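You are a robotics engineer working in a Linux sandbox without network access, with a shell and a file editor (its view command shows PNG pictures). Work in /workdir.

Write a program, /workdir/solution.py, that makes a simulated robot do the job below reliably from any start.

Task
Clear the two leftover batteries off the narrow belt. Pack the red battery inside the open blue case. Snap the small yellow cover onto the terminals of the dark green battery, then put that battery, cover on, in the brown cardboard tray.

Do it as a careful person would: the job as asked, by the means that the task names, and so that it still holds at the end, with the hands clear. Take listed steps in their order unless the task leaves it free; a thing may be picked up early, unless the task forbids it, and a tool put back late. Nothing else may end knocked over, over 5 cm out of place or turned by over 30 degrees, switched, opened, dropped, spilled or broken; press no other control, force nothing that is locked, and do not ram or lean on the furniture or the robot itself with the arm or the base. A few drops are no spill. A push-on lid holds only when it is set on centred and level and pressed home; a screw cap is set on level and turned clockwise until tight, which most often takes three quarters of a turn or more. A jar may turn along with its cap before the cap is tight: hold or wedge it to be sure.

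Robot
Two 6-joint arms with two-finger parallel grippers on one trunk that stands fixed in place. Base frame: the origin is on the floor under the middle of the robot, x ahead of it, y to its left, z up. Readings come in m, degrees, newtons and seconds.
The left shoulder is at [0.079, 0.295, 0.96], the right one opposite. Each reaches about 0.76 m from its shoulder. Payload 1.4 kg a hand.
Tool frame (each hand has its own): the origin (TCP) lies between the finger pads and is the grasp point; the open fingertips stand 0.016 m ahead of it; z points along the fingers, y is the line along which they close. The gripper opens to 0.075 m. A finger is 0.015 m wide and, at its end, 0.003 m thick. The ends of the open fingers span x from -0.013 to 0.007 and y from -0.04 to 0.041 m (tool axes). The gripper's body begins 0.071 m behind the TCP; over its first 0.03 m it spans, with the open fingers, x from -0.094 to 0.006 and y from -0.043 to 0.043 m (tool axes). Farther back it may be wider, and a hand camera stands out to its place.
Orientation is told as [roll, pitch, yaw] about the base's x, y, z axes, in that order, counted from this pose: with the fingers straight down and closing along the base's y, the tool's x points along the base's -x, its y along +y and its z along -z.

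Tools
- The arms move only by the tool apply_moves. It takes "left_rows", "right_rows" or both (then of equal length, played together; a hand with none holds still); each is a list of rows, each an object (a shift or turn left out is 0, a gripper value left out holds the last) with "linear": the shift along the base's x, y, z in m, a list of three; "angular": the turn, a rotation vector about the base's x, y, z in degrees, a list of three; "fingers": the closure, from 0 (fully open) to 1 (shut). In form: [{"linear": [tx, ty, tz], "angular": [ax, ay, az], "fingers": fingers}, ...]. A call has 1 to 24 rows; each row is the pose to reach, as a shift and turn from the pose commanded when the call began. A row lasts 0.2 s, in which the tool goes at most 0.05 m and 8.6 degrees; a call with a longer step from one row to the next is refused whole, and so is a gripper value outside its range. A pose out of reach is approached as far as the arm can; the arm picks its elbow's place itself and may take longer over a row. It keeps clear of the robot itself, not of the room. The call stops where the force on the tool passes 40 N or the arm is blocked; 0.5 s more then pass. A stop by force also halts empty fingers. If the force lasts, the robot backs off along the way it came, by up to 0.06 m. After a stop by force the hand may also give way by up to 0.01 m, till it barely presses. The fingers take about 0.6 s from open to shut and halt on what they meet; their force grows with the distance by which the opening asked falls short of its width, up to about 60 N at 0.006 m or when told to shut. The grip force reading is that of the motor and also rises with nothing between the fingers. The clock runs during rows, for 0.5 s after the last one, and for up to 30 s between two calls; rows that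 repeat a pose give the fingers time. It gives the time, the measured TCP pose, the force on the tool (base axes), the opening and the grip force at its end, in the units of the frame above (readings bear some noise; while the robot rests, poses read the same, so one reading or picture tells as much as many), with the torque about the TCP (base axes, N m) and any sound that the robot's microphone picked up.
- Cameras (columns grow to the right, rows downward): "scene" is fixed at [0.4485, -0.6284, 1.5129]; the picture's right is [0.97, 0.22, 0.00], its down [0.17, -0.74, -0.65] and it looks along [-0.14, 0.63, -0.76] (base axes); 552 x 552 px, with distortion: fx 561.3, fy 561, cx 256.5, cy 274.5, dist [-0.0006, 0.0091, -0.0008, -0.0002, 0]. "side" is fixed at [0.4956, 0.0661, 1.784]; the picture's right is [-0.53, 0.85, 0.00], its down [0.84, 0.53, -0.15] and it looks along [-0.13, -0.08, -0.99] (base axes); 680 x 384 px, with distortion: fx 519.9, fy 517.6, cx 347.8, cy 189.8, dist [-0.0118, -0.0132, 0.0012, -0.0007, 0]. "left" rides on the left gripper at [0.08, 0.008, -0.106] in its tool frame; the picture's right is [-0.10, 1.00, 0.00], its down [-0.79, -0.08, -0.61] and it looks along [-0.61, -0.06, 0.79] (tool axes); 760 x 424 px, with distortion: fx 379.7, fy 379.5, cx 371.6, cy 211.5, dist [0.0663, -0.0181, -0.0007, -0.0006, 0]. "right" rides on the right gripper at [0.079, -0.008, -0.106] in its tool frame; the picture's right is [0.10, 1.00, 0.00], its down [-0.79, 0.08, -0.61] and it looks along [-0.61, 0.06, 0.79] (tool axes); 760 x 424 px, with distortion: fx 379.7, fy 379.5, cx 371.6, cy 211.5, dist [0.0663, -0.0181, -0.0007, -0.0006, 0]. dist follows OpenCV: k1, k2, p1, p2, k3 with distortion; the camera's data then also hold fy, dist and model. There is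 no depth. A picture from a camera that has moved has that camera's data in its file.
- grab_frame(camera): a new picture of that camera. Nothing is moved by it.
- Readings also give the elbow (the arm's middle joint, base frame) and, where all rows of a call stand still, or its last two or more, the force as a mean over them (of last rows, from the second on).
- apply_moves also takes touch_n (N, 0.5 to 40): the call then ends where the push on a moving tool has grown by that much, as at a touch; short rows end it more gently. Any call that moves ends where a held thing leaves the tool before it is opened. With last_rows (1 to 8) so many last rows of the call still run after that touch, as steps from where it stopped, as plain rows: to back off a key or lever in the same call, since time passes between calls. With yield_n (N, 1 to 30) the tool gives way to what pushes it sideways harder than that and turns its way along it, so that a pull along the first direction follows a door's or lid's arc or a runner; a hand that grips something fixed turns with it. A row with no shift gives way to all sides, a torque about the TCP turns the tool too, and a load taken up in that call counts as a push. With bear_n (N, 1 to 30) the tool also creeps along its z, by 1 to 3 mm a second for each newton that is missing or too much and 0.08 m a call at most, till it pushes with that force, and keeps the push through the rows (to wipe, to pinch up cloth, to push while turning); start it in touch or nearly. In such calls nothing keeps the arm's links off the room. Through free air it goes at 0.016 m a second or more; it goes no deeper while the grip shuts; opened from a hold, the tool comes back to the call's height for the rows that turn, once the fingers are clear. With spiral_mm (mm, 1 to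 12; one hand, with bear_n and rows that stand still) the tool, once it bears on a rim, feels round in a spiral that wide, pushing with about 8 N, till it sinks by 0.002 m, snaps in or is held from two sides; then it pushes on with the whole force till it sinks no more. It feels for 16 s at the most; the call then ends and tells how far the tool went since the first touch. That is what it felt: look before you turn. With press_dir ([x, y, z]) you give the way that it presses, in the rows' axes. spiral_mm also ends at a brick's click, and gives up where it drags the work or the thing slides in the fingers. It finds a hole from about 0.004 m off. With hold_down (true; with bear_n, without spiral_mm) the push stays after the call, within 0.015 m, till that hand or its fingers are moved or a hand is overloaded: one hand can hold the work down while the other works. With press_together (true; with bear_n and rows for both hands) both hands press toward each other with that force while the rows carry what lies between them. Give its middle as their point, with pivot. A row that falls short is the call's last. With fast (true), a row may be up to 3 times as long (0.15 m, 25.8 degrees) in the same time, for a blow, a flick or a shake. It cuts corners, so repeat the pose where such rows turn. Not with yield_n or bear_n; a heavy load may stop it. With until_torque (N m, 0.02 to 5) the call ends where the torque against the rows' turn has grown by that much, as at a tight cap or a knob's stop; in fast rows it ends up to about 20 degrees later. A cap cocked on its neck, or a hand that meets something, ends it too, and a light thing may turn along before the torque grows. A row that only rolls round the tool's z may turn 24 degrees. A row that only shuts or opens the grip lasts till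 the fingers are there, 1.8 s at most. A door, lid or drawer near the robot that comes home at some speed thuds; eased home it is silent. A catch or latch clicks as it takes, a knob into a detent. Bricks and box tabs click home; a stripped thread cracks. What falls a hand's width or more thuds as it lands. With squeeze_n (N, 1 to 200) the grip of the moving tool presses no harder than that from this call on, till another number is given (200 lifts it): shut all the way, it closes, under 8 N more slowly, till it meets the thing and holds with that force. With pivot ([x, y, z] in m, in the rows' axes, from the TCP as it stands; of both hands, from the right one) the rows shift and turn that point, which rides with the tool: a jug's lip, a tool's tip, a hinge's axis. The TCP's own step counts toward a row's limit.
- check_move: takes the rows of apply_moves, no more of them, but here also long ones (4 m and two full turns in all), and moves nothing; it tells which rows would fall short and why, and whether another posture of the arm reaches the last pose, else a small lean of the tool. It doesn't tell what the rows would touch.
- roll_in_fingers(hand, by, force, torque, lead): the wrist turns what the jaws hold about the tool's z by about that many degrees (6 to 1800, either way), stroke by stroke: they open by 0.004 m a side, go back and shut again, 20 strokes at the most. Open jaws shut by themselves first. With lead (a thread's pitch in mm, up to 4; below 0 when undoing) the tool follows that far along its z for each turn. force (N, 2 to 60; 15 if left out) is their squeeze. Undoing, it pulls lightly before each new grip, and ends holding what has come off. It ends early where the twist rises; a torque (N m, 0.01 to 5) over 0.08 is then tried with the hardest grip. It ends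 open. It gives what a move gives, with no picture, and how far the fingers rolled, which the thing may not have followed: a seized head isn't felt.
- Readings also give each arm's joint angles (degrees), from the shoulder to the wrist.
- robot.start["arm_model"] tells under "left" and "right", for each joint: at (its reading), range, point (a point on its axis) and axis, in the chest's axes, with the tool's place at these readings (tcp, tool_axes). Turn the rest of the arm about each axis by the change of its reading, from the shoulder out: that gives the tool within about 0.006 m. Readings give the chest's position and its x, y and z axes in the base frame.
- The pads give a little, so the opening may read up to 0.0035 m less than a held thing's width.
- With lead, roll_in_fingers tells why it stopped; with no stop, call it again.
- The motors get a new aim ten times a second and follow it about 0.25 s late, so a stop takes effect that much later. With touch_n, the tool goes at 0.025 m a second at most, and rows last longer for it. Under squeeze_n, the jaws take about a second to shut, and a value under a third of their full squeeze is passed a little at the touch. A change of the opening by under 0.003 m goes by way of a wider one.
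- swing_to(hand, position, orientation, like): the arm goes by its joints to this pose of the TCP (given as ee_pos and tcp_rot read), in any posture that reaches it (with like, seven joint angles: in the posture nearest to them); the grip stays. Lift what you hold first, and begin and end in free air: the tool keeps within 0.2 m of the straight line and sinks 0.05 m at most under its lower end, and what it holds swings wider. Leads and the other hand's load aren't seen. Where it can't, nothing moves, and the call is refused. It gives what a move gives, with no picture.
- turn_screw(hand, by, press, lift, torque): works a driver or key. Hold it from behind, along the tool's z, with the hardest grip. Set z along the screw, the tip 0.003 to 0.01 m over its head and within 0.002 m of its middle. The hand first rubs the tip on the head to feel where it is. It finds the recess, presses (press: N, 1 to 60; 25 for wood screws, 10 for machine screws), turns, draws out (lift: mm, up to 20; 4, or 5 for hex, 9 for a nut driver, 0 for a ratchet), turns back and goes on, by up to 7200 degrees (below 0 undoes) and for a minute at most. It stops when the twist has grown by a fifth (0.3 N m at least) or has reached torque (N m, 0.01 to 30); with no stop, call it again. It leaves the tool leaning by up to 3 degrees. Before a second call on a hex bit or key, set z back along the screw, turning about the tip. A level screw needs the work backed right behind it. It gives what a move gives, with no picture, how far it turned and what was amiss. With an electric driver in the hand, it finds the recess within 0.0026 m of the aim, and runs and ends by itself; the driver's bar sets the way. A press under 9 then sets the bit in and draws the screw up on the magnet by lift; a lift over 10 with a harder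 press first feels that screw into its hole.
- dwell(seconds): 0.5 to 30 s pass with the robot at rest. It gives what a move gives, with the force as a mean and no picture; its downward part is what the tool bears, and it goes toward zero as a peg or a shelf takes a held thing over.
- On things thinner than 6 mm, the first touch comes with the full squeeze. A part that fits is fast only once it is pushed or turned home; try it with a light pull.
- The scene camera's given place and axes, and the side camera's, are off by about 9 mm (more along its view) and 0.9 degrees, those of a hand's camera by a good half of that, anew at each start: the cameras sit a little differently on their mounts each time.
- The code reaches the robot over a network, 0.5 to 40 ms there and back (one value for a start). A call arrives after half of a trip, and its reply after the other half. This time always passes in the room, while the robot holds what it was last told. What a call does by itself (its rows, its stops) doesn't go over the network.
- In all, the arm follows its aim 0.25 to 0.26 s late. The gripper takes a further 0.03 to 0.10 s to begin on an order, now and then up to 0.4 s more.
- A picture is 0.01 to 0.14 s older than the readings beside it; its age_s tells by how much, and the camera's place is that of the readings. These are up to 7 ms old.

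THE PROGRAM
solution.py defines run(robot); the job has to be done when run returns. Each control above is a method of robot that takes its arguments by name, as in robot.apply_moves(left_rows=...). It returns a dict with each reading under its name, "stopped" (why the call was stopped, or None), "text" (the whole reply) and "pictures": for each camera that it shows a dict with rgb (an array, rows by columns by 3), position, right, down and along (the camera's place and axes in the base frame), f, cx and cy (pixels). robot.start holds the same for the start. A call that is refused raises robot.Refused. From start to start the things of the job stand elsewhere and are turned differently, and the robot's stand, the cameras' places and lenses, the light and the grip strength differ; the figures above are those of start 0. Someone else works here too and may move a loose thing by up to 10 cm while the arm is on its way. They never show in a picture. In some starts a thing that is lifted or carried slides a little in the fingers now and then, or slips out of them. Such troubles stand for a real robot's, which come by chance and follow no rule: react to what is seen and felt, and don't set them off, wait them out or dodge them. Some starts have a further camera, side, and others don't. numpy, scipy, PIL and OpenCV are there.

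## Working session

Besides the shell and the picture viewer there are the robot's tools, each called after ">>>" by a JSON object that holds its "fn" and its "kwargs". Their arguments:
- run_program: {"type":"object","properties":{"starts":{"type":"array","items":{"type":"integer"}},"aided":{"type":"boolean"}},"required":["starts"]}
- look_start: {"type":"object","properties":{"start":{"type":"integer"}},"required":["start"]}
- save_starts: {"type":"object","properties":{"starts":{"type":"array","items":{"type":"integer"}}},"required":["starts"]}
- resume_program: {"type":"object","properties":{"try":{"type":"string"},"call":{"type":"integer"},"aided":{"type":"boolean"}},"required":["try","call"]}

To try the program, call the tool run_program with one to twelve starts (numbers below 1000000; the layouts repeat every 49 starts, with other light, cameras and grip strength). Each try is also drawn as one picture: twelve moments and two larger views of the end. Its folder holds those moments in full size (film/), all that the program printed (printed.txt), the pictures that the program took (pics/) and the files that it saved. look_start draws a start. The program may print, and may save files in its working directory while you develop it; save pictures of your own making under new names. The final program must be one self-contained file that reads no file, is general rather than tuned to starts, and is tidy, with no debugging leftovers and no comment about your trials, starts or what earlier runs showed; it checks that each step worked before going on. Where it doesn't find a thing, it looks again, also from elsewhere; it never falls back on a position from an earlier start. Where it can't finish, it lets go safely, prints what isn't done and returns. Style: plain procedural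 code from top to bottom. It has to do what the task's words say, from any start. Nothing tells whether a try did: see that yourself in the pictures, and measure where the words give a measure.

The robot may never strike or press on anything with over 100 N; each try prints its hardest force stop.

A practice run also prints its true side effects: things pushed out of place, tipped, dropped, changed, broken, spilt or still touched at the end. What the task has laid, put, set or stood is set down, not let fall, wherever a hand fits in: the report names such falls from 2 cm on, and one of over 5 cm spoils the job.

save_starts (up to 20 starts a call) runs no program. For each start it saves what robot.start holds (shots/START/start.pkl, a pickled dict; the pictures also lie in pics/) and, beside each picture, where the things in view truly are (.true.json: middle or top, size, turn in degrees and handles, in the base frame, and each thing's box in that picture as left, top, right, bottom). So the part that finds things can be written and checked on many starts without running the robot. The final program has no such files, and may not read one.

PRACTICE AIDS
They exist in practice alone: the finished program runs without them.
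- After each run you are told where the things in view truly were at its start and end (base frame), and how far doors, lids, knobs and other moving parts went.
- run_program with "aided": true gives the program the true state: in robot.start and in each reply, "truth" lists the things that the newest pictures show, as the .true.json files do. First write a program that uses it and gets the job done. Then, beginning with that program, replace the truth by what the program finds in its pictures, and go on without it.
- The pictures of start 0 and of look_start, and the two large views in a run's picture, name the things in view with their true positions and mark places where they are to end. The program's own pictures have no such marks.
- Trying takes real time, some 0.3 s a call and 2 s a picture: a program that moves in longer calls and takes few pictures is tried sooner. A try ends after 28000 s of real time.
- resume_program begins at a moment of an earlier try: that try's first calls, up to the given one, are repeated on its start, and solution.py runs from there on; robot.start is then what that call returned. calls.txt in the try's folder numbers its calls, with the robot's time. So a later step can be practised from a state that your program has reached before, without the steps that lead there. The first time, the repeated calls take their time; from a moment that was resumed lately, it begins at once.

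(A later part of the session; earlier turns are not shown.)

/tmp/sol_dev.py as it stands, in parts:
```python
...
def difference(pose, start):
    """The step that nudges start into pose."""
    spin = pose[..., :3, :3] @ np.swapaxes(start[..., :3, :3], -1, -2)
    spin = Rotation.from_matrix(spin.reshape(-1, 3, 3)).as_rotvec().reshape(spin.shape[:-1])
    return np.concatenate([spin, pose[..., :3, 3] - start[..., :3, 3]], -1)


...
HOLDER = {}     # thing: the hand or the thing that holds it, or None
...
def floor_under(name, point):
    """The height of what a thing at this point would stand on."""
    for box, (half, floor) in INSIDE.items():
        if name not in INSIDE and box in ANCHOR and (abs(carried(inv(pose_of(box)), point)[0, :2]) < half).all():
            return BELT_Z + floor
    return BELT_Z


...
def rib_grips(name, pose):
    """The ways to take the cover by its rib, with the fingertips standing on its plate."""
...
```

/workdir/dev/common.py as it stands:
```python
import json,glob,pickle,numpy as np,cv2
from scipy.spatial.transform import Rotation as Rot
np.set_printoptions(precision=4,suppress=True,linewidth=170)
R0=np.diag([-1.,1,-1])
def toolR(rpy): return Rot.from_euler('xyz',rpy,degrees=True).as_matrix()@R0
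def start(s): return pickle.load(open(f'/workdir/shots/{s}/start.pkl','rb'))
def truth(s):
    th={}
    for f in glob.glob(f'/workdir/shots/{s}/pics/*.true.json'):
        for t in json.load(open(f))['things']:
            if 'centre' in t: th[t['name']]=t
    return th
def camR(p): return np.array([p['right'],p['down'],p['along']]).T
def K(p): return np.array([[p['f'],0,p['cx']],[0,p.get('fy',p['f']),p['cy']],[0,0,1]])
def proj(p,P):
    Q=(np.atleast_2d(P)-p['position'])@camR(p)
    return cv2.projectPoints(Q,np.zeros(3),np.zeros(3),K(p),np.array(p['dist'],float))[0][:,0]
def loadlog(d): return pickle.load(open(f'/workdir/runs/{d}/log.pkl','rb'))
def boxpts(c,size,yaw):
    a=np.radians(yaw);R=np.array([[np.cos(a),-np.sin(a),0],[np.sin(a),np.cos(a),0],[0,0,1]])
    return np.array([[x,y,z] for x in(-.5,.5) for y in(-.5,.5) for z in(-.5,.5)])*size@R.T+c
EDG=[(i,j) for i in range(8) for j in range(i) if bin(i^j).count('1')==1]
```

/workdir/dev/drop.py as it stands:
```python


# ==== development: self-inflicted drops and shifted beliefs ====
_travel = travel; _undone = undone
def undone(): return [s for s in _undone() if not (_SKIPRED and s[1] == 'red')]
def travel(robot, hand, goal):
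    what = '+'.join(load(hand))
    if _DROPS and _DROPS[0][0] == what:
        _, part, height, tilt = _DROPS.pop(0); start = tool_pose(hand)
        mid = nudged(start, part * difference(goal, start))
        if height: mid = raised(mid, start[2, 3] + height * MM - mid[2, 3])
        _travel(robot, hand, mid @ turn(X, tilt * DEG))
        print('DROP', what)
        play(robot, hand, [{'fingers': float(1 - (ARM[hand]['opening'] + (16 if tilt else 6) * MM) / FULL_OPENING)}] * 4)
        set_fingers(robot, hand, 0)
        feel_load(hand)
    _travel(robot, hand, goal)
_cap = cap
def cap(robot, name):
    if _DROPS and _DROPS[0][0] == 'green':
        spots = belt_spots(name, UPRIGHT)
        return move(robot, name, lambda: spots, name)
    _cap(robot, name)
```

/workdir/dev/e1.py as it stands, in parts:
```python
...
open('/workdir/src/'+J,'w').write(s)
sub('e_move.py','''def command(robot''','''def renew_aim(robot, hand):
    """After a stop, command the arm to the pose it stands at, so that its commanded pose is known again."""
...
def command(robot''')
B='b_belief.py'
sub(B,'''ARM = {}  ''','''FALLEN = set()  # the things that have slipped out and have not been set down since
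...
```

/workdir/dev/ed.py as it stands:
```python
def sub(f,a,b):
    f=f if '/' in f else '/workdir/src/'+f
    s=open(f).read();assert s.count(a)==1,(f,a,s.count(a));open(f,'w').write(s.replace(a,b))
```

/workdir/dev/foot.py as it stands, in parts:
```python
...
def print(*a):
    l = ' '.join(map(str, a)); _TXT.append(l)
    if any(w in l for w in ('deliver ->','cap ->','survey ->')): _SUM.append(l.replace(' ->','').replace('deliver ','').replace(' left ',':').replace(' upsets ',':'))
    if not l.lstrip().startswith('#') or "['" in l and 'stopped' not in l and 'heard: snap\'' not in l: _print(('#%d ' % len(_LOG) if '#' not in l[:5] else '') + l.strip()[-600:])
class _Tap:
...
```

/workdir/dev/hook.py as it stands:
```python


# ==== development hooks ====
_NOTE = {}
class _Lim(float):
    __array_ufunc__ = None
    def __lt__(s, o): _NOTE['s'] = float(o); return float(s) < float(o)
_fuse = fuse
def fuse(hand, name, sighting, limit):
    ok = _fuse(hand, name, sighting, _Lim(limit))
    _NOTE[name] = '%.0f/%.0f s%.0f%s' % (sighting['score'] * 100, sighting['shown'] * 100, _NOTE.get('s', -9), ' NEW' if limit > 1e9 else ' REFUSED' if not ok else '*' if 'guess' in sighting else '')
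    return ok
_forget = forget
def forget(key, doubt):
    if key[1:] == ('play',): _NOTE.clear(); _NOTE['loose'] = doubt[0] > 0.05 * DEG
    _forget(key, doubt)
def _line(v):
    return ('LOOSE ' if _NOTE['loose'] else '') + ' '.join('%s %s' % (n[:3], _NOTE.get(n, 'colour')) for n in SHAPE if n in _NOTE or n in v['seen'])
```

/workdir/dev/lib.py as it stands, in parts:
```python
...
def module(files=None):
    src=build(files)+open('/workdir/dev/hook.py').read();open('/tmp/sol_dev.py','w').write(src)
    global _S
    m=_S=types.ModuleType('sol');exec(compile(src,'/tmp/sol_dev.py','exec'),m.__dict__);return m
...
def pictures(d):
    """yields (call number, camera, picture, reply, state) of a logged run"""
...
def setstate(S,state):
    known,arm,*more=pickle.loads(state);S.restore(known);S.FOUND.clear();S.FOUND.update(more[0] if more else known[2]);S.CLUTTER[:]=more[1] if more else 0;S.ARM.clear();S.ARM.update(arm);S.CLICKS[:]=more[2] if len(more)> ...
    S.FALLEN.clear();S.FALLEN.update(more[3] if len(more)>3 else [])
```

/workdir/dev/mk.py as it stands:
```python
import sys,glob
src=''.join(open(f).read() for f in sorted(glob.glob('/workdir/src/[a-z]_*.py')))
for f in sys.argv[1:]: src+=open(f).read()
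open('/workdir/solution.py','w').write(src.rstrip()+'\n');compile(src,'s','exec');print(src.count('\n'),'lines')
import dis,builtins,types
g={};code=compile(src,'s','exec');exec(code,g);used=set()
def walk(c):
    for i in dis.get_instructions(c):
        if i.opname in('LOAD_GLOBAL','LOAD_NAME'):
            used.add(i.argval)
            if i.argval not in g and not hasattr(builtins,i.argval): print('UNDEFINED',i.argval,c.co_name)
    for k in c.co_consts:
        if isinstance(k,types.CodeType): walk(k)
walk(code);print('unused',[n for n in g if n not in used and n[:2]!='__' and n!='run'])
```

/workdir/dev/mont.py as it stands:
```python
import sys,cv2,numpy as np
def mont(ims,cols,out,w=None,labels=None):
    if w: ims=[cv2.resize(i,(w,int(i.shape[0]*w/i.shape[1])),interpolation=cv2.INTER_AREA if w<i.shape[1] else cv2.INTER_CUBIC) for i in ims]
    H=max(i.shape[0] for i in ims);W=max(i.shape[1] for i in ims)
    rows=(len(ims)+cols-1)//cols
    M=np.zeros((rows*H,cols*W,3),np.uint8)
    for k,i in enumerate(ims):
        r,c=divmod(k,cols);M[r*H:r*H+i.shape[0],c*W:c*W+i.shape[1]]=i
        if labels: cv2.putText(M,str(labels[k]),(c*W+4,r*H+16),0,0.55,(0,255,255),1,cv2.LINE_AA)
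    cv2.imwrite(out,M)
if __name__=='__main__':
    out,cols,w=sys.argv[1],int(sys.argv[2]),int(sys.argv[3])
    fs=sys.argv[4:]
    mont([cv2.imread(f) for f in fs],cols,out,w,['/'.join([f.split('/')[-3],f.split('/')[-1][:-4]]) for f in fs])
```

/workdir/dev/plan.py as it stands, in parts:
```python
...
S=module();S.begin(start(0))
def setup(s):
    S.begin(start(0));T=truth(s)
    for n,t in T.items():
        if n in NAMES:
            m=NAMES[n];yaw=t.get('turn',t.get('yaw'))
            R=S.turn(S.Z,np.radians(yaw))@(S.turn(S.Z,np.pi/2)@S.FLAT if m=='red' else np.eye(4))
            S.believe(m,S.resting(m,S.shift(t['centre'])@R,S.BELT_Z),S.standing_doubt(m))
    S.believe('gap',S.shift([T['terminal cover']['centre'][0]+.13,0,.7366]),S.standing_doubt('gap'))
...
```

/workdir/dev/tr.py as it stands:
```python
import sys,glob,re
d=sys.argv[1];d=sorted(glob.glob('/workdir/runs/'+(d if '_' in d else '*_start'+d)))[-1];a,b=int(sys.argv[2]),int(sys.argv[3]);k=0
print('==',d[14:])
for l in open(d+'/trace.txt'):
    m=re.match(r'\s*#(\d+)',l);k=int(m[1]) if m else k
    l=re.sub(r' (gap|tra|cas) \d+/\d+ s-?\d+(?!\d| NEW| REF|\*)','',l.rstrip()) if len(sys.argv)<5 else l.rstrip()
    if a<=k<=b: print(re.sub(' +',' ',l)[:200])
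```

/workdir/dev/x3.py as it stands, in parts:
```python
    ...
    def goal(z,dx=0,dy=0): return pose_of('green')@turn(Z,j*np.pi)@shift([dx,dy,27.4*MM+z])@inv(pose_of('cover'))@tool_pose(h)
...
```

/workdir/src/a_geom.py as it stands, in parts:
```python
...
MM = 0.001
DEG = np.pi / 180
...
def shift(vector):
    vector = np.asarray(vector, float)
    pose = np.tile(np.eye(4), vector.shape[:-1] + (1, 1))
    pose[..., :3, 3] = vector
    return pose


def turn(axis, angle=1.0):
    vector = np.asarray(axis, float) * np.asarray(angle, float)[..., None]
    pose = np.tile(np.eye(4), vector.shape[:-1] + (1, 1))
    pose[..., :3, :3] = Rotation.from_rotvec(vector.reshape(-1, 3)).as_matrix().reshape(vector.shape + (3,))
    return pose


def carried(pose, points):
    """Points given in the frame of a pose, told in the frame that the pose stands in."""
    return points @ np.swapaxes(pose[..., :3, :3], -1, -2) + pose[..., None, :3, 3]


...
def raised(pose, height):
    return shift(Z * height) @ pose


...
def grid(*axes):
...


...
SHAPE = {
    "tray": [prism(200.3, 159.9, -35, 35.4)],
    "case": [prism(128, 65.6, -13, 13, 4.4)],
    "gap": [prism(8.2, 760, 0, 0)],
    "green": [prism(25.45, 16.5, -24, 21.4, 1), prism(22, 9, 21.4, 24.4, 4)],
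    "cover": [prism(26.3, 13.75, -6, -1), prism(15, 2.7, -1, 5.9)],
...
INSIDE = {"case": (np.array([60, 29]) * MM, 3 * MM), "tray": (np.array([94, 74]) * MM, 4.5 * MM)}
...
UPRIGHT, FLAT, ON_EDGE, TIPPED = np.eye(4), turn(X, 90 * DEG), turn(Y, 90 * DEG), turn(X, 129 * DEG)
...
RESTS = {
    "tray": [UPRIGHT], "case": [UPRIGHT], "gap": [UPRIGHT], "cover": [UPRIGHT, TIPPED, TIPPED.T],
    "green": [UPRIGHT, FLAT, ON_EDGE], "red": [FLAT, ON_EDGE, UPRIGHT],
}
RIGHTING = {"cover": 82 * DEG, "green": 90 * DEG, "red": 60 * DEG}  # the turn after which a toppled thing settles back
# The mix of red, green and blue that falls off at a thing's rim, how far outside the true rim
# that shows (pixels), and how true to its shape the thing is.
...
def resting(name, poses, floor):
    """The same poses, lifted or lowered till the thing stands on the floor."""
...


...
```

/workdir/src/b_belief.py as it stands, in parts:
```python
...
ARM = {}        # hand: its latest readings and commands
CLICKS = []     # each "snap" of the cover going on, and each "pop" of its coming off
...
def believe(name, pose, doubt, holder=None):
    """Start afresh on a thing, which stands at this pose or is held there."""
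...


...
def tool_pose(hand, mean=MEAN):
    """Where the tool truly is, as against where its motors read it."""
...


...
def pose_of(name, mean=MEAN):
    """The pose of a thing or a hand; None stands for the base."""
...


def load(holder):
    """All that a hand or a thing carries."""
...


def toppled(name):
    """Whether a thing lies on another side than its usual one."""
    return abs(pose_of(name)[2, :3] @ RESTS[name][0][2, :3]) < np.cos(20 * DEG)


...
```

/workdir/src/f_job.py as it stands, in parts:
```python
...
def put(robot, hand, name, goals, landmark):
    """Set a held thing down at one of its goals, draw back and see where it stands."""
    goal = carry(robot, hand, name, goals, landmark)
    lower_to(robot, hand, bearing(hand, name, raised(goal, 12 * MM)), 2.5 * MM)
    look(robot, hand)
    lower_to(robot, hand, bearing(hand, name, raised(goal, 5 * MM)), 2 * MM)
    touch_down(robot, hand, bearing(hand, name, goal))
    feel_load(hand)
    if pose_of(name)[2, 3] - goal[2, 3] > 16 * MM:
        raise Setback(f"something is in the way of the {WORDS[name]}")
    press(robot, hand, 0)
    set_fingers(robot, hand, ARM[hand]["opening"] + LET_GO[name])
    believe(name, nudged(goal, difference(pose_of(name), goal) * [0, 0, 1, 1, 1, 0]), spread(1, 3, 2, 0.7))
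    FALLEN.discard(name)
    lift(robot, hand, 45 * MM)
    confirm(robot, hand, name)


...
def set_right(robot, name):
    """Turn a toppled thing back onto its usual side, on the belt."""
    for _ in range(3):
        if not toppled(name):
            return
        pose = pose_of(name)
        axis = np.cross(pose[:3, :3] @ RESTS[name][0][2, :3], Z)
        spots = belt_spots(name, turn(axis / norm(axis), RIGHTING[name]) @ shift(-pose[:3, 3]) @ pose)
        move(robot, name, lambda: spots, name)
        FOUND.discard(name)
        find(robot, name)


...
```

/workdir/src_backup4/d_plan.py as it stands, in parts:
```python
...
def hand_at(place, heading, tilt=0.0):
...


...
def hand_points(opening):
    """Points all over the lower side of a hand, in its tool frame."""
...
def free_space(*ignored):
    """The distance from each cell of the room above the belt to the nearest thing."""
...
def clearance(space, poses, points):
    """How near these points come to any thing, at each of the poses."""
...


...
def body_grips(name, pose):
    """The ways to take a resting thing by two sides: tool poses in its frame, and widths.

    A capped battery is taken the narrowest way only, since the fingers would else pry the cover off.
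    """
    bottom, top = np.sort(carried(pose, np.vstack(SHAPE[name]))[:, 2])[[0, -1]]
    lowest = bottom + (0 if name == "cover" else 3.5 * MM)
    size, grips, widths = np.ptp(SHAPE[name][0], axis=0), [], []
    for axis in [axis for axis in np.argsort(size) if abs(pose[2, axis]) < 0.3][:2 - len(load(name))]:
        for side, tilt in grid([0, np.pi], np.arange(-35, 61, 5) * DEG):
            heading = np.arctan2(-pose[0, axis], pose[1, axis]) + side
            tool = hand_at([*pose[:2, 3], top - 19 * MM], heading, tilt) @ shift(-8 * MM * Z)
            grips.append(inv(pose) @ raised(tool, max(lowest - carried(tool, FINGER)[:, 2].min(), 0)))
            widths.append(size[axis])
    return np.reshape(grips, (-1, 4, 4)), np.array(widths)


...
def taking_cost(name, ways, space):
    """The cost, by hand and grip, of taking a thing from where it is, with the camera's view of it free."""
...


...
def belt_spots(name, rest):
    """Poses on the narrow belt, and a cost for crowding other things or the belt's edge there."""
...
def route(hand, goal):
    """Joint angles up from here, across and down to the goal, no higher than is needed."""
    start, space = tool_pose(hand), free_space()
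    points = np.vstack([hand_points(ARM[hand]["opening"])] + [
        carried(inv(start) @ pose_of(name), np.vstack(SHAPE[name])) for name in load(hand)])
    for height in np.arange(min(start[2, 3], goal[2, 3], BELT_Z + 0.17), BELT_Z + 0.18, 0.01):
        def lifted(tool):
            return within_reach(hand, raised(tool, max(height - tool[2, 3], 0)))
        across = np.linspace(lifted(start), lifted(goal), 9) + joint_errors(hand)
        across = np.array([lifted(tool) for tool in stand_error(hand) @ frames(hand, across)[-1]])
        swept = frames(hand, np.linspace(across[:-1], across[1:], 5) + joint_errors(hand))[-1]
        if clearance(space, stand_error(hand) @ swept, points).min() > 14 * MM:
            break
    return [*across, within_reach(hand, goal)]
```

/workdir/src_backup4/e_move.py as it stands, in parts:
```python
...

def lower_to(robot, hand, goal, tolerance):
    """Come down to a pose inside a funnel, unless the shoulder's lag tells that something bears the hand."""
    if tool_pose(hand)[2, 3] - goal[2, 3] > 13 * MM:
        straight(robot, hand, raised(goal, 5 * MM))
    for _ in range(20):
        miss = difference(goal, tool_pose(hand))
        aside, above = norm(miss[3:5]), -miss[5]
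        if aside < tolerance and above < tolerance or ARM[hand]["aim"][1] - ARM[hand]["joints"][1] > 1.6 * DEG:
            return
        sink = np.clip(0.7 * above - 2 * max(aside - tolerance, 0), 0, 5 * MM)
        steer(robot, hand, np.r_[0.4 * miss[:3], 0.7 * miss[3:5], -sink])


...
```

>>> {"fn": "run_program", "kwargs": {"starts": [1,4,6,8], "aided": true}}

```text
start 1: the program ran to its end; ended at 410 s after 218 calls; force stops 0; side effects: none; picture: runs/022_start1/film.png
truly, at the start (base frame, m): block battery middle [0.459, 0.109, 0.744], turned -84.0 degrees; blue battery case top [0.479, 0.252, 0.738], turned -80.0 degrees; used battery middle [0.463, 0.026, 0.759], turned -53.0 degrees; shipping tray top [0.512, -0.223, 0.74], turned 0.0 degrees; terminal cover middle [0.47, -0.1, 0.741], turned -90.0 degrees; battery case middle [0.479, 0.252, 0.748], turned -80.0 degrees; shipping tray middle [0.512, -0.223, 0.771], turned 0.0 degrees
truly, at the end (base frame, m): block battery middle [0.459, 0.109, 0.744], turned -84.0 degrees; blue battery case top [0.479, 0.252, 0.738], turned -80.0 degrees; used battery middle [0.437, 0.017, 0.759], turned -78.0 degrees; shipping tray top [0.512, -0.223, 0.74], turned 0.0 degrees; battery case middle [0.479, 0.252, 0.748], turned -80.0 degrees; shipping tray middle [0.512, -0.223, 0.771], turned 0.0 degrees; terminal cover middle [0.518, -0.127, 0.742], turned -180.0 degrees
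truly, parts that move: infeed start button slides from 0 (shut) to 3 (open) mm: -0 at the start, -0 to -0 on the way, -0 at the end; infeed mode selector turns from -35 (shut) to 35 (open) degrees: -35 at the start, -35 to -35 on the way, -35 at the end; infeed emergency stop slides from 0 (shut) to 6 (open) mm: 0 at the start, 0 to 0 on the way, 0 at the end; infeed main switch turns from 0 (shut) to 90 (open) degrees: 90 at the start, 90 to 90 on the way, 90 at the end
#26 DROP green
#28 Setback: the green battery has slipped out
#58 DROP cover
#60 Setback: the cover has slipped out
#68 Setback: no hand gets at the cover
#78 Setback: no hand gets at the cover
#79 Setback: no hand gets at the cover
#80 Setback: no hand gets at the cover
#98 Setback: no hand gets at the cover
#99 Setback: no hand gets at the cover
#100 Setback: no hand gets at the cover
#121 Setback: the cover is not where it was
#144 Setback: the cover is not where it was
#162 Setback: no hand gets at the cover
#163 Setback: no hand gets at the cover
#164 Setback: no hand gets at the cover
#184 Setback: the cover is not where it was
#197 Setback: no hand gets at the cover
#198 Setback: no hand gets at the cover
#199 Setback: no hand gets at the cover
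#215 Setback: no hand gets at the cover
#216 Setback: no hand gets at the cover
#218 Not done: the cover is not on the green battery
#218 Not done: the green battery is not in the tray
#10 survey:0 #78 survey:0 #91 survey:0 #110 survey:0 #134 survey:0 #157 survey:0 #174 survey:0 #197 survey:0 #210 survey:0 | calls 218 pics 67 cpu 98

start 4: the program ran to its end; ended at 237 s after 175 calls; force stops 0; side effects: none; picture: runs/022_start4/film.png
truly, at the start (base frame, m): block battery middle [0.458, 0.106, 0.744], turned 128.0 degrees; blue battery case top [0.485, 0.248, 0.738], turned -115.0 degrees; used battery middle [0.451, 0.038, 0.759], turned -58.0 degrees; shipping tray top [0.449, -0.36, 0.739], turned -89.0 degrees; terminal cover middle [0.42, -0.1, 0.741], turned -90.0 degrees; battery case middle [0.485, 0.248, 0.748], turned -115.0 degrees; shipping tray middle [0.449, -0.36, 0.77], turned -89.0 degrees; tape measure middle [0.65, 0.155, 0.768], turned -90.0 degrees
truly, at the end (base frame, m): block battery middle [0.458, 0.106, 0.744], turned 128.0 degrees; blue battery case top [0.485, 0.248, 0.738], turned -115.0 degrees; used battery middle [0.449, -0.359, 0.764], turned 94.0 degrees; shipping tray top [0.449, -0.36, 0.739], turned -89.0 degrees; terminal cover middle [0.449, -0.359, 0.791], turned 96.0 degrees; shipping tray middle [0.449, -0.36, 0.77], turned -89.0 degrees; battery case middle [0.485, 0.248, 0.748], turned -115.0 degrees; tape measure middle [0.65, 0.155, 0.768], turned -90.0 degrees
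truly, parts that move: infeed start button slides from 0 (shut) to 3 (open) mm: -0 at the start, -0 to -0 on the way, -0 at the end; infeed mode selector turns from -35 (shut) to 35 (open) degrees: -35 at the start, -35 to -35 on the way, -35 at the end; infeed emergency stop slides from 0 (shut) to 6 (open) mm: 0 at the start, 0 to 0 on the way, 0 at the end; infeed main switch turns from 0 (shut) to 90 (open) degrees: 90 at the start, 90 to 90 on the way, 90 at the end
#26 DROP green
#28 Setback: the green battery has slipped out
#58 DROP cover
#59 ['heard: thud']
#60 Setback: the cover has slipped out
#134 DROP green+cover
#136 Setback: the green battery has slipped out
#10 survey:0 #116 cap:1 #174 green:0 | calls 175 pics 34 cpu 28

start 6: the program ran to its end; ended at 686 s after 421 calls; force stops 0; side effects: used battery was dropped, not set down; used battery was let fall 6 cm into its place; picture: runs/022_start6/film.png
truly, at the start (base frame, m): block battery middle [0.544, 0.048, 0.744], turned -88.0 degrees; blue battery case top [0.552, 0.323, 0.738], turned 116.0 degrees; used battery middle [0.524, 0.107, 0.759], turned 172.0 degrees; shipping tray top [0.501, -0.309, 0.74], turned 114.0 degrees; terminal cover middle [0.47, -0.1, 0.741], turned -90.0 degrees; shipping tray middle [0.501, -0.309, 0.771], turned 114.0 degrees; battery case middle [0.552, 0.323, 0.748], turned 116.0 degrees; tape measure middle [0.624, 0.1, 0.768], turned -90.0 degrees
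truly, at the end (base frame, m): block battery middle [0.544, 0.048, 0.744], turned -88.0 degrees; blue battery case top [0.552, 0.323, 0.738], turned 116.0 degrees; used battery middle [0.498, -0.184, 0.744], turned -70.0 degrees; shipping tray top [0.502, -0.312, 0.74], turned 114.0 degrees; shipping tray middle [0.502, -0.312, 0.771], turned 114.0 degrees; battery case middle [0.552, 0.323, 0.748], turned 116.0 degrees; terminal cover middle [0.523, -0.175, 0.744], turned -70.0 degrees
truly, parts that move: infeed mode selector turns from -35 (shut) to 35 (open) degrees: -35 at the start, -35 to -35 on the way, -35 at the end; infeed start button slides from 0 (shut) to 3 (open) mm: -0 at the start, -0 to -0 on the way, -0 at the end; infeed emergency stop slides from 0 (shut) to 6 (open) mm: 0 at the start, 0 to 0 on the way, 0 at the end; infeed main switch turns from 0 (shut) to 90 (open) degrees: 90 at the start, 90 to 90 on the way, 90 at the end
#24 DROP green
#26 Setback: the green battery has slipped out
#35 Setback: the green battery is not where it was
#144 DROP cover
#146 Setback: the cover has slipped out
#212 DROP green+cover
#214 Setback: the green battery has slipped out
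#231 Setback: no hand gets at the green battery
#254 Setback: no hand gets at the green battery
#255 Setback: no hand gets at the green battery
#278 Setback: no hand gets at the green battery
#301 Setback: no hand gets at the green battery
#324 Setback: no hand gets at the green battery
#325 Setback: no hand gets at the green battery
#348 Setback: no hand gets at the green battery
#371 Setback: no hand gets at the green battery
#372 Setback: no hand gets at the green battery
#395 Setback: no hand gets at the green battery
#396 Setback: no hand gets at the green battery
#419 Setback: no hand gets at the green battery
#421 Not done: the green battery is not in the tray
#10 survey:0 #47 survey:1 #83 cap:2 #114 cap:2 #196 cap:1 #242 survey:0 #266 survey:0 #289 survey:0 #312 survey:0 #336 survey:1 #359 survey:0 #383 survey:0 #407 survey:0 | calls 421 pics 124 cpu 144

start 8: the program ran to its end; ended at 390 s after 336 calls; force stops 0; side effects: used battery is still touched; picture: runs/022_start8/film.png
truly, at the start (base frame, m): block battery middle [0.61, 0.025, 0.744], turned -177.0 degrees; blue battery case top [0.562, 0.266, 0.738], turned -139.0 degrees; used battery middle [0.578, 0.098, 0.759], turned -29.0 degrees; shipping tray top [0.58, -0.396, 0.739], turned -96.0 degrees; terminal cover middle [0.52, -0.1, 0.741], turned -90.0 degrees; battery case middle [0.562, 0.266, 0.748], turned -139.0 degrees; shipping tray middle [0.58, -0.396, 0.77], turned -96.0 degrees
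truly, at the end (base frame, m): block battery middle [0.61, 0.025, 0.744], turned -177.0 degrees; blue battery case top [0.562, 0.266, 0.738], turned -139.0 degrees; used battery middle [0.557, 0.128, 0.76], turned -30.0 degrees; shipping tray top [0.58, -0.396, 0.739], turned -96.0 degrees; battery case middle [0.562, 0.266, 0.748], turned -139.0 degrees; terminal cover middle [0.52, -0.1, 0.741], turned -90.0 degrees; tape measure middle [0.931, 0.1, 0.768], turned -90.0 degrees; shipping tray middle [0.58, -0.396, 0.77], turned -96.0 degrees; infeed mode selector middle [0.43, 0.037, 0.395], turned to -35.0 degrees (shut -35.0, open 35.0); infeed start button middle [0.435, -0.018, 0.4], slid to -0.0 (shut 0.0, open 0.003)
truly, parts that move: infeed mode selector turns from -35 (shut) to 35 (open) degrees: -35 at the start, -35 to -35 on the way, -35 at the end; infeed start button slides from 0 (shut) to 3 (open) mm: -0 at the start, -0 to -0 on the way, -0 at the end
#27 DROP green
#41 Setback: something is in the way of the green battery
#55 Setback: something is in the way of the green battery
#68 Setback: something is in the way of the green battery
#81 Setback: something is in the way of the green battery
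#95 Setback: something is in the way of the green battery
#109 Setback: something is in the way of the green battery
#123 Setback: something is in the way of the green battery
#136 Setback: something is in the way of the green battery
#149 Setback: something is in the way of the green battery
#162 Setback: something is in the way of the green battery
#175 Setback: something is in the way of the green battery
#188 Setback: something is in the way of the green battery
#201 Setback: something is in the way of the green battery
#214 Setback: something is in the way of the green battery
#227 Setback: something is in the way of the green battery
#240 Setback: something is in the way of the green battery
#254 Setback: something is in the way of the green battery
#269 Setback: something is in the way of the green battery
#282 Setback: something is in the way of the green battery
#295 Setback: something is in the way of the green battery
#308 Setback: something is in the way of the green battery
#322 Setback: something is in the way of the green battery
#336 Setback: something is in the way of the green battery
#336 Not done: the cover is not on the green battery
#336 Not done: the green battery is not in the tray
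#10 survey:0 | calls 336 pics 76 cpu 55
```

```bash
cd /workdir/dev; export OMP_NUM_THREADS=1; cat plan.py; grep -n "levelled\|vstack(SHAPE" ../src/*.py; python3 tr.py 022_start8 18 58; python3 tr.py 022_start6 26 116 | grep -v lower_to
```

```text
# plan costs on the true layouts
from lib import *
S=module();S.begin(start(0))
def setup(s):
    S.begin(start(0));T=truth(s)
    for n,t in T.items():
        if n in NAMES:
            m=NAMES[n];yaw=t.get('turn',t.get('yaw'))
            R=S.turn(S.Z,np.radians(yaw))@(S.turn(S.Z,np.pi/2)@S.FLAT if m=='red' else np.eye(4))
            S.believe(m,S.resting(m,S.shift(t['centre'])@R,S.BELT_Z),S.standing_doubt(m))
    S.believe('gap',S.shift([T['terminal cover']['centre'][0]+.13,0,.7366]),S.standing_doubt('gap'))
def _p(T): return '(h%.0f t%.0f)'%(np.degrees(np.arctan2(-T[0,1],T[1,1])),-np.degrees(np.arcsin(T[2,0])))
if __name__=='__main__':
  print(truth(0)['block battery'])
  for s in range(40):
    setup(s);o=[]
    if 'case' in S.ANCHOR:
        g=S.berths('red',S.levelled(S.pose_of('red')));r=S.best_grip('red',S.body_grips,*g)
        w=S.body_grips('red',S.pose_of('red'));l=(S.handling(g[0],*w,S.free_space('red'),S.LET_GO['red'])+g[1][:,None]).min((0,1))
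        o.append('red %.1f w%.0f leave %.1f/%.1f'%(r[0],r[3]*1e3,l[w[1]<.03].min(),l[w[1]>.03].min()))
    o.append('cover take %.1f cap %.1f'%(S.taking_cost('cover',S.rib_grips('cover',0),S.free_space('cover','green')).min(),S.capping_cost(S.pose_of('green'))[0]))
    print(s,*o,end=' | ' if s%2==0 else '\n')
../src/a_geom.py:118:def levelled(pose):
../src/a_geom.py:127:    lowest = carried(poses, np.vstack(SHAPE[name]))[..., 2].min(-1)
../src/c_vision.py:249:    corners = np.vstack(SHAPE[name])
../src/d_plan.py:55:            solids = [np.vstack([carried(pose_of(item), np.vstack(SHAPE[item])) for item in [name] + load(name)])]
../src/d_plan.py:91:    bottom, top = np.sort(carried(pose, np.vstack(SHAPE[name]))[:, 2])[[0, -1]]
../src/d_plan.py:152:    gap = (half - abs(carried(poses, np.vstack(SHAPE[name]))[..., :2])).min((1, 2))
../src/d_plan.py:209:        carried(inv(start) @ pose_of(name), np.vstack(SHAPE[name])) for name in load(hand)])
../src/f_job.py:63:    corners = carried(pose_of(name), np.vstack(SHAPE[name]))
../src/f_job.py:159:        poses, costs = belt_spots(name, levelled(pose_of(name)))
../src/f_job.py:220:    move(robot, name, lambda: berths(name, levelled(pose_of(name))), HOME[name])
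../src/f_job.py:253:            put(robot, hand, name, lambda: belt_spots(name, levelled(pose_of(name))), name)
== 022_start8
#21 lower_to -> [-0.5 0.6 -1.3] tilt 0.1 lag 0.4 Fz 0.9
 #22 l [ 0.4 0.1 -0.1] gre 76/100 s2 red 91/51 s0
#24 grasp -> opening 16.4
 #26 l [-0.7 0.3 -1.2] gre 78/48 s1 red 87/92 s1
#26 best_goal -> (0.584 0.123 0.770 h-30 t30)
DROP green
 #31 l [-4.6 -1.5 -4.3] LOOSE gre colour cov 71/100 s2 red 84/84 s1
#31 best_goal -> (0.584 0.123 0.770 h-30 t30)
#36 lower_to -> [ 2.5 -0.6 11. ] tilt 1.1 lag 1.8 Fz 4.2
 #37 l [5. 2.2 5.4] LOOSE gre colour red 84/100 s1
#38 lower_to -> [ 7.7 0.7 22.7] tilt 1.9 lag 3.3 Fz 8.3
#41 touch_down -> [ 9.6 0.4 28.2] tilt 2.2 lag 1.6 Fz 4.3
Setback: something is in the way of the green battery
 #46 l [-0.3 0.2 0.1] LOOSE gre colour red 84/100 s1
#46 best_goal -> (0.583 0.123 0.770 h-30 t30)
 #48 l [ 0.3 0.7 -0.3] LOOSE gre colour red 84/100 s1
#48 best_goal -> (0.583 0.123 0.770 h-30 t30)
#49 lower_to -> [ 3. 1.5 16.4] tilt 0.9 lag 2.6 Fz 6.7
 #50 l [0.4 0.2 0.3] LOOSE gre colour red 83/100 s1
#51 lower_to -> [ 4. 1.1 22.8] tilt 1.2 lag 4.4 Fz 10.9
#55 touch_down -> [ 6.3 0.4 28.2] tilt 1.7 lag 1.6 Fz 2.9
Setback: something is in the way of the green battery
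== 022_start6
 #32 l [-0.4 0. 0.2] gre 46/100 s0 NEW cov 77/100 s1 red 71/100 s0
#32 best_grip -> green 11.5 right w16 (0.504 0.068 0.754 h84 t50)
#32 best_grip -> green 15.8 left w45 (0.502 0.074 0.756 h-6 t25)
#32 best_grip -> green 11.5 right w16 (0.504 0.068 0.754 h84 t50)
 #35 r [-1.8 -4.3 -2. ] LOOSE gre 69/79 s0 NEW red 89/65 s1
Setback: the green battery is not where it was
 #40 r [ 3.1 4.3 -1.7] gap 92/31 s-0 NEW cov 82/100 s0 NEW
 #42 r [-0.9 4.5 0.8] tra 90/69 s0 NEW gre 61/94 s0 NEW cov 84/100 s0 red 83/100 s1 NEW
 #45 l [ 0.6 12.3 1.8] cas 91/73 s0 NEW gre 47/100 s17 red 79/62 s3
 #47 l [-2.7 -5.6 -1.5] LOOSE gre 63/85 s1 NEW red 71/100 s3
#47 survey -> upsets 1
#47 best_grip -> green 8.6 right w16 (0.478 0.013 0.754 h82 t45)
#47 best_grip -> green 13.4 left w16 (0.479 0.021 0.756 h-98 t15)
#47 best_grip -> green 8.6 right w16 (0.478 0.013 0.754 h82 t45)
 #50 r [ 2.9 5.1 -1.1] gre 94/100 s7 red 69/100 s0
#50 best_grip -> green 8.1 right w16 (0.478 0.011 0.754 h82 t45)
 #54 r [-0.3 -0.8 -0.1] gre 84/100 s4 red 72/100 s0
 #60 r [-0.1 0.2 0.2] gre 92/100 s0 red 50/100 s0
#62 grasp -> opening 16.3
 #64 r [ 0.1 -0.3 -0.2] gre 91/42 s2 red 71/100 s0
#64 best_goal -> (0.550 -0.057 0.764 h141 t-45)
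 #66 r [-0.3 -1.8 -0.1] gre 55/39 s0 cov 91/71 s3 red 68/40 s0
#66 best_goal -> (0.550 -0.057 0.763 h141 t-45)
 #68 r [0.2 0. 0.1] gre 50/42 s0 cov 93/79 s1 red 68/39 s0
#76 touch_down -> [0.5 0.2 1.5] tilt 0.4 lag 1.5 Fz 5.5
 #80 r [-0.1 -0.3 -0.8] gre 85/100 s3 red 87/28 s0
 #83 r [ 0. 0.8 -0.2] gre 58/100 s0 NEW cov 84/100 s1 red 85/41 s0
#83 cap -> left 2
#83 best_grip -> green 4.8 right w25 (0.552 -0.063 0.772 h51 t25)
#83 best_grip -> green 4.8 right w25 (0.552 -0.063 0.772 h51 t25)
 #85 r [-0.3 0.4 0.9] gre 93/100 s3 red 73/70 s0
#85 best_grip -> green 4.1 right w25 (0.553 -0.063 0.772 h51 t25)
 #89 r [-0.1 0.2 -0.1] gre 90/100 s3 red 62/55 s0
 #94 r [0. 0.1 0.4] gre 84/100 s1 cov colour red 46/31 s0
#96 grasp -> opening 25.3
 #98 r [ 0. -0. 0.] gre 82/46 s1 red 77/67 s0
#98 best_goal -> (0.452 -0.147 0.768 h-60 t24)
 #100 r [0.2 0.2 0.3] gre 81/46 s0 cov 96/88 s0
#100 best_goal -> (0.452 -0.147 0.768 h-60 t24)
 #104 r [-0.3 -0.5 -0.9] gre 70/46 s0 cov 93/100 s3
#110 touch_down -> [-1.2 -1.4 1.7] tilt 0.6 lag 1.3 Fz 4.8
 #114 r [0. 0.1 0.3] gre 89/100 s1 cov 94/35 s0
#114 cap -> left 2
#114 best_grip -> cover 1.2 right w3 (0.480 -0.095 0.757 h90 t10)
```

```bash
cd /workdir/dev; export OMP_NUM_THREADS=1; python3 - <<'E'
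from ed import sub
sub('a_geom.py','''    "tray": [UPRIGHT], "case": [UPRIGHT], "gap": [UPRIGHT], "cover": [UPRIGHT, TIPPED, TIPPED.T],
''','''    "tray": [UPRIGHT], "case": [UPRIGHT], "gap": [UPRIGHT], "cover": [UPRIGHT, TIPPED, TIPPED.T, FLAT, FLAT.T],
''')
sub('a_geom.py','''RIGHTING = {"cover": 82 * DEG, "green": 90 * DEG, "red": 60 * DEG}  # the turn after which a toppled thing settles back
''','''SAFE_LEAN = {"cover": 47 * DEG, "green": 5 * DEG, "red": 30 * DEG}  # from which a thing settles on its usual side
''')
sub('a_geom.py','''def levelled(pose):
    """The turn at which a thing rests on the side that is lowest at this pose."""
    upward = pose[:3, :3] @ np.trunc(pose[2, :3] / abs(pose[2, :3]).max())
    spin = np.cross(upward, Z) / np.sinc(np.arccos(min(upward[2], 1)) / np.pi)
    return turn(spin) @ shift(-pose[:3, 3]) @ pose


''','')
sub('b_belief.py','''def toppled(name):''','''def corners_of(name):
    """The corners of a thing and of all that it carries."""
    return np.vstack([carried(pose_of(item), part) for item in [name] + load(name) for part in SHAPE[item]])


def levelled(name, upward=None, lean=0.0):
    """A thing's turn once it has tipped onto the nearest side, or till an axis of it leans this much from upward."""
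    pose = pose_of(name)
    if upward is None:
        upward = max([side * rest[2, :3] for rest in RESTS[name] for side in (1, -1)], key=pose[2, :3].dot)
    upward = pose[:3, :3] @ upward
    axis = np.cross(upward, Z)
    return turn(axis / (norm(axis) + 1e-12), np.arctan2(norm(axis), upward[2]) - lean) @ shift(-pose[:3, 3]) @ pose


def toppled(name):''')
sub('d_plan.py','solids = [np.vstack([carried(pose_of(item), np.vstack(SHAPE[item])) for item in [name] + load(name)])]','solids = [corners_of(name)]')
sub('d_plan.py','''    points = np.vstack([hand_points(ARM[hand]["opening"])] + [
        carried(inv(start) @ pose_of(name), np.vstack(SHAPE[name])) for name in load(hand)])''','''    held = [carried(inv(start), corners_of(name)) for name in load(hand)]
    points = np.vstack([hand_points(ARM[hand]["opening"]), *held])''')
sub('d_plan.py','''    A capped battery is taken the narrowest way only, since the fingers would else pry the cover off.
    """
    bottom, top = np.sort(carried(pose, np.vstack(SHAPE[name]))[:, 2])[[0, -1]]
    lowest = bottom + (0 if name == "cover" else 3.5 * MM)
    size, grips, widths = np.ptp(SHAPE[name][0], axis=0), [], []
    for axis in [axis for axis in np.argsort(size) if abs(pose[2, axis]) < 0.3][:2 - len(load(name))]:
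        for side, tilt in grid([0, np.pi], np.arange(-35, 61, 5) * DEG):
            heading = np.arctan2(-pose[0, axis], pose[1, axis]) + side
            tool = hand_at([*pose[:2, 3], top - 19 * MM], heading, tilt) @ shift(-8 * MM * Z)''','''    A capped battery that stands is taken the narrowest way only, since the fingers would else pry the cover off.
    """
    bottom, top = np.sort(carried(pose, np.vstack(SHAPE[name]))[:, 2])[[0, -1]]
    lowest = bottom + (0 if name == "cover" else 3.5 * MM)
    ends = np.sort(carried(inv(pose_of(name)), corners_of(name)), axis=0)[[0, -1]]
    size, middle, grips, widths = ends[1] - ends[0], carried(pose, ends).mean(0), [], []
    axes = [axis for axis in np.argsort(size) if abs(pose[2, axis]) < 0.3]
    for axis in axes[:1] if load(name) and 2 not in axes else axes:
        for side, tilt in grid([0, np.pi], np.arange(-35, 61, 5) * DEG):
            heading = np.arctan2(-pose[0, axis], pose[1, axis]) + side
            tool = hand_at([*middle[:2], top - 19 * MM], heading, tilt) @ shift(-8 * MM * Z)''')
sub('f_job.py','    corners = carried(pose_of(name), np.vstack(SHAPE[name]))\n','    corners = corners_of(name)\n')
s=open('../src/f_job.py').read().replace('levelled(pose_of(name))','levelled(name)');open('../src/f_job.py','w').write(s)
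sub('f_job.py','''        pose = pose_of(name)
        axis = np.cross(pose[:3, :3] @ RESTS[name][0][2, :3], Z)
        spots = belt_spots(name, turn(axis / norm(axis), RIGHTING[name]) @ shift(-pose[:3, 3]) @ pose)
''','''        spots = belt_spots(name, levelled(name, RESTS[name][0][2, :3], SAFE_LEAN[name]))
''')
sub('f_job.py','''    if pose_of(name)[2, 3] - goal[2, 3] > 16 * MM:''','''    if landmark in INSIDE and pose_of(name)[2, 3] - goal[2, 3] > 16 * MM:''')
sub('e_move.py','''    """Come down to a pose inside a funnel, unless the shoulder's lag tells that something bears the hand."""
    if tool_pose(hand)[2, 3] - goal[2, 3] > 13 * MM:''','''    """Come down to a pose inside a funnel, unless something bears the hand before that."""
    if tool_pose(hand)[2, 3] - goal[2, 3] > 13 * MM and not borne(hand):''')
sub('e_move.py','''above < tolerance or ARM[hand]["aim"][1] - ARM[hand]["joints"][1] > 1.6 * DEG:''','''above < tolerance or borne(hand):''')
sub('e_move.py','''def lower_to(''','''def borne(hand):
    """Whether the shoulder trails its command by more than friction accounts for."""
    return ARM[hand]["aim"][1] - ARM[hand]["joints"][1] > 1.6 * DEG


def lower_to(''')
E
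cat > t11.py <<'E'
# how often can a toppled thing near the tray be taken
from plan import *
rng=np.random.default_rng(0);MM=S.MM
name=sys.argv[1];out=[]
for s in range(0,40):
    setup(s)
    if 'case' not in S.ANCHOR: continue
    if name=='green': S.believe('cover',S.pose_of('green')@S.SEAT,np.zeros(6),'green');S.CLICKS[:]=['snap']
    S.believe('red',S.raised(S.pose_of('case'),0)@S.FLAT,np.zeros(6))
    sp=S.free_space(name);x=S.pose_of('gap')[0,3]
    while True:
        r=rng.integers(len(S.RESTS[name]))
        P=S.resting(name,S.shift([x-rng.uniform(.03,.15),rng.uniform(-.3,.1),0])@S.turn(S.Z,rng.uniform(0,6.28))@S.RESTS[name][r],S.BELT_Z)
        if S.floor_under(name,P[:3,3])>S.BELT_Z: continue
        S.believe(name,P,np.zeros(6));g=S.clearance(sp,np.eye(4),np.vstack([S.corners_of(name),(S.corners_of(name)+P[:3,3])/2]))
        if 0<g<20*MM: break
    t=time.process_time();c=S.taking_cost(name,S.body_grips(name,P),sp).min()
    out.append('%d r%d g%.0f c%.0f'%(s,r,g*1e3,c))
print(' | '.join(out))
E
python3 t11.py green & python3 t11.py cover; wait
```

```text
0 r3 g20 c1 | 1 r3 g5 cinf | 2 r0 g8 c6 | 3 r3 g18 c2 | 4 r4 g10 c7 | 5 r1 g7 cinf | 6 r4 g16 c3 | 8 r4 g8 c4 | 9 r1 g2 cinf | 10 r3 g17 c1 | 11 r4 g8 c3 | 12 r2 g5 cinf | 13 r3 g14 cinf | 14 r3 g17 c9 | 15 r3 g19 c4 | 16 r2 g14 cinf | 17 r0 g20 c3 | 18 r2 g8 cinf | 19 r3 g16 c2 | 20 r4 g15 c3 | 21 r2 g14 cinf | 22 r0 g18 c2 | 23 r0 g2 c24 | 24 r1 g15 cinf | 25 r3 g2 cinf | 26 r4 g5 c23 | 27 r2 g8 c23 | 28 r3 g9 c27 | 29 r0 g18 c6 | 31 r3 g5 cinf | 32 r3 g7 c6 | 33 r0 g8 cinf | 34 r3 g5 cinf | 35 r2 g14 c28 | 36 r0 g8 cinf | 38 r1 g15 c8 | 39 r2 g19 c2
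Still running in the background as job /tmp/bash_jobs.1000/6b6ca7e758fc (pid 7585).
```

```bash
cat /tmp/bash_jobs.1000/6b6ca7e758fc/stderr; kill -- -$(cat /tmp/bash_jobs.1000/6b6ca7e758fc/pid); cd /workdir/dev; grep -n "def borne" -A3 ../src/e_move.py; grep -c SAFE_LEAN ../src/*.py
```

```text
96:def borne(hand):
97-    """Whether the shoulder trails its command by more than friction accounts for."""
98-    return ARM[hand]["aim"][1] - ARM[hand]["joints"][1] > 1.6 * DEG
99-
../src/a_geom.py:1
../src/b_belief.py:0
../src/c_vision.py:0
../src/d_plan.py:0
../src/e_move.py:0
../src/f_job.py:1
```

```bash
cd /workdir/dev; export OMP_NUM_THREADS=1; cat > t12.py <<'E'
from lib import *
import os,re
S=module();np.set_printoptions(precision=0,suppress=True)
for d in sorted(glob.glob('/workdir/runs/'+sys.argv[1])):
    T=open(d+'/trace.txt').read()
    if 'red battery is not where' not in T: continue
    d=os.path.basename(d);prev=None
    for k,c,p,rep,state in pictures(d):
        setstate(S,state)
        if S.HOLDER.get('red'): break
        if k<11 or 'red' not in S.ANCHOR: continue
        P=S.pose_of('red');C=S.corners_of('red');pts=(C[:,None]+C[None]).reshape(-1,3)/2
        g=S.clearance(S.free_space('red'),np.eye(4),pts)*1e3
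        if prev is None: prev=P;g0=g
        last=P
    print(d,'shift',(last-prev)[:2,3]*1e3,'turn %.0f'%np.degrees(S.difference(last,prev)[2]),'gap %.0f -> %.0f'%(g0,g),'from gap line %.0f'%((S.pose_of('gap')[0,3]-last[0,3])*1e3))
E
timeout 500 python3 t12.py '0[12][7890]_*'
```

```text
Traceback (most recent call last):
  File "/workdir/dev/t12.py", line 5, in <module>
    T=open(d+'/trace.txt').read()
      ~~~~^^^^^^^^^^^^^^^^
FileNotFoundError: [Errno 2] No such file or directory: '/workdir/runs/010_start14/trace.txt'
```

```bash
cd /workdir/dev; export OMP_NUM_THREADS=1; timeout 300 python3 t12.py '01[789]_*'; timeout 200 python3 t12.py '020_*'
```

```text
017_start16 shift [20. 65.] turn 3 gap 31 -> 60 from gap line 79
017_start19 shift [-45.  49.] turn -11 gap 56 -> 81 from gap line 100
018_start24 shift [ 83. -22.] turn 2 gap 60 -> 32 from gap line 51
018_start25 shift [-61.  20.] turn -3 gap 119 -> 111 from gap line 142
018_start30 shift [ 40. -54.] turn -6 gap 28 -> 74 from gap line 105
019_start31 shift [-60. -40.] turn -4 gap 80 -> 16 from gap line 138
019_start33 shift [ 71. -38.] turn 5 gap 71 -> 12 from gap line 54
019_start34 shift [ 52. -31.] turn -4 gap 128 -> 82 from gap line 119
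020_start3 shift [-30. -43.] turn -1 gap 41 -> 62 from gap line 140
020_start4 shift [-39. -40.] turn 2 gap 29 -> 12 from gap line 135
```

```bash
cd /workdir/dev; export OMP_NUM_THREADS=1; cat > t11.py <<'E'
# how often can a thing next to another be taken: t11.py name[+] lo hi toppled
from plan import *
rng=np.random.default_rng(0);MM=S.MM
for arg in sys.argv[1:]:
  name,lo,hi,top=arg.split(':');cap=name[-1]=='+';name=name.strip('+');out=[];bad=[];t0=time.process_time()
  for s in range(0,40):
    setup(s)
    if 'case' not in S.ANCHOR: continue
    if cap: S.believe('cover',S.pose_of('green')@S.SEAT,np.zeros(6),'green');S.CLICKS[:]=['snap']
    if name!='red': S.believe('red',S.raised(S.pose_of('case'),0)@S.FLAT,np.zeros(6))
    sp=S.free_space(name);x=S.pose_of('gap')[0,3];n=0
    for _ in range(400):
        r=rng.integers(1,len(S.RESTS[name])) if top=='1' else 0
        P=S.resting(name,S.shift([x-rng.uniform(.04,.145),rng.uniform(-.3,.3),0])@S.turn(S.Z,rng.uniform(0,6.28))@S.RESTS[name][r],S.BELT_Z)
        if S.floor_under(name,P[:3,3])>S.BELT_Z: continue
        S.believe(name,P,np.zeros(6));C=S.corners_of(name);g=S.clearance(sp,np.eye(4),(C[:,None]+C[None]).reshape(-1,3)/2)
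        if not float(lo)<g/MM<float(hi): continue
        c=S.taking_cost(name,S.body_grips(name,P),sp).min()
        if name=='cover' and r==0: c=min(c,S.taking_cost(name,S.rib_grips(name,P),sp).min())
        out.append(c);n+=1
        near=min((o for o in S.SHAPE if o not in(name,'gap') and not S.HOLDER[o]),key=lambda o:-cv2.pointPolygonTest(cv2.convexHull(np.float32(S.corners_of(o)[:,:2]*1e3)),(P[:2,3]*1e3).tolist(),True))
        if c==np.inf: bad.append('%s%.0f'%(near[0],g*1e3))
        if n==2: break
  out=np.array(out);print(arg,len(out),'inf %.2f'%np.mean(out==np.inf),'>20 %.2f'%np.mean(out>20),'>8 %.2f'%np.mean(out>8),*bad,'cpu %.0f'%(time.process_time()-t0),flush=True)
E
timeout 500 python3 t11.py red:8:25:0 green:8:25:0 green+:8:25:0 cover:8:25:0 & timeout 500 python3 t11.py red:0:8:0 green+:0:8:1 green+:8:25:1 cover:8:25:1; wait
```

```text
Traceback (most recent call last):
  File "/workdir/dev/t11.py", line 21, in <module>
    near=min((o for o in S.SHAPE if o not in(name,'gap') and not S.HOLDER[o]),key=lambda o:-cv2.pointPolygonTest(cv2.convexHull(np.float32(S.corners_of(o)[:,:2]*1e3)),(P[:2,3]*1e3).tolist(),True))
  File "/workdir/dev/t11.py", line 21, in <genexpr>
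    near=min((o for o in S.SHAPE if o not in(name,'gap') and not S.HOLDER[o]),key=lambda o:-cv2.pointPolygonTest(cv2.convexHull(np.float32(S.corners_of(o)[:,:2]*1e3)),(P[:2,3]*1e3).tolist(),True))
                                                                 ~~~~~~~~^^^
KeyError: 'tray'
Traceback (most recent call last):
  File "/workdir/dev/t11.py", line 21, in <module>
    near=min((o for o in S.SHAPE if o not in(name,'gap') and not S.HOLDER[o]),key=lambda o:-cv2.pointPolygonTest(cv2.convexHull(np.float32(S.corners_of(o)[:,:2]*1e3)),(P[:2,3]*1e3).tolist(),True))
  File "/workdir/dev/t11.py", line 21, in <genexpr>
    near=min((o for o in S.SHAPE if o not in(name,'gap') and not S.HOLDER[o]),key=lambda o:-cv2.pointPolygonTest(cv2.convexHull(np.float32(S.corners_of(o)[:,:2]*1e3)),(P[:2,3]*1e3).tolist(),True))
                                                                 ~~~~~~~~^^^
KeyError: 'tray'
```

```bash
cd /workdir/dev; export OMP_NUM_THREADS=1; sed -i "s/if 'case' not in S.ANCHOR: continue/if len(S.ANCHOR)<6: continue/" t11.py
timeout 500 python3 t11.py red:8:25:0 green:8:25:0 green+:8:25:0 cover:8:25:0 & timeout 500 python3 t11.py red:0:8:0 green+:0:8:1 green+:8:25:1 cover:8:25:1; wait
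```

```text
red:0:8:0 72 inf 0.10 >20 0.21 >8 0.24 t2 t2 t2 t2 t8 g5 g3 cpu 7
red:8:25:0 72 inf 0.00 >20 0.01 >8 0.03 cpu 8
green+:0:8:1 72 inf 0.18 >20 0.38 >8 0.39 t5 t2 t2 t3 t2 t2 c2 t5 c3 c5 t2 t5 t5 cpu 8
green:8:25:0 72 inf 0.01 >20 0.04 >8 0.04 t15 cpu 8
green+:8:25:0 72 inf 0.18 >20 0.19 >8 0.22 t15 t21 t14 t9 t22 t20 t16 t14 t14 t14 t12 t14 t20 cpu 7
green+:8:25:1 72 inf 0.04 >20 0.06 >8 0.07 t14 t16 t10 cpu 10
cover:8:25:0 72 inf 0.04 >20 0.11 >8 0.12 g10 t11 t10 cpu 8
cover:8:25:1 72 inf 0.18 >20 0.21 >8 0.21 t9 g14 c11 c12 c9 t20 t10 g17 t17 t16 t10 g10 c9 cpu 9
```

```bash
cd /workdir/dev; export OMP_NUM_THREADS=1; python3 - <<'E'
s=open('foot.py').read()
s=s.replace("""    l = ' '.join(map(str, a)); _TXT.append(l)
""","""    l = ' '.join(map(str, a)); _TXT.append(l)
    if l.startswith('Setback') and _TXT.count(l) > 4: raise RuntimeError('repeated ' + l)
""")
open('foot.py','w').write(s)
E
cat > x5.py <<'E'
_MAXPICS = 130; _SKIPRED = True; _DROPS = [('green', 0.0, 0, 30), ('cover', 0.3, 70, -25), ('green+cover', 0.3, 0, 25)]
E
python3 mk.py hook.py foot.py drop.py x5.py
```

```text
1512 lines
unused ['_N']
```

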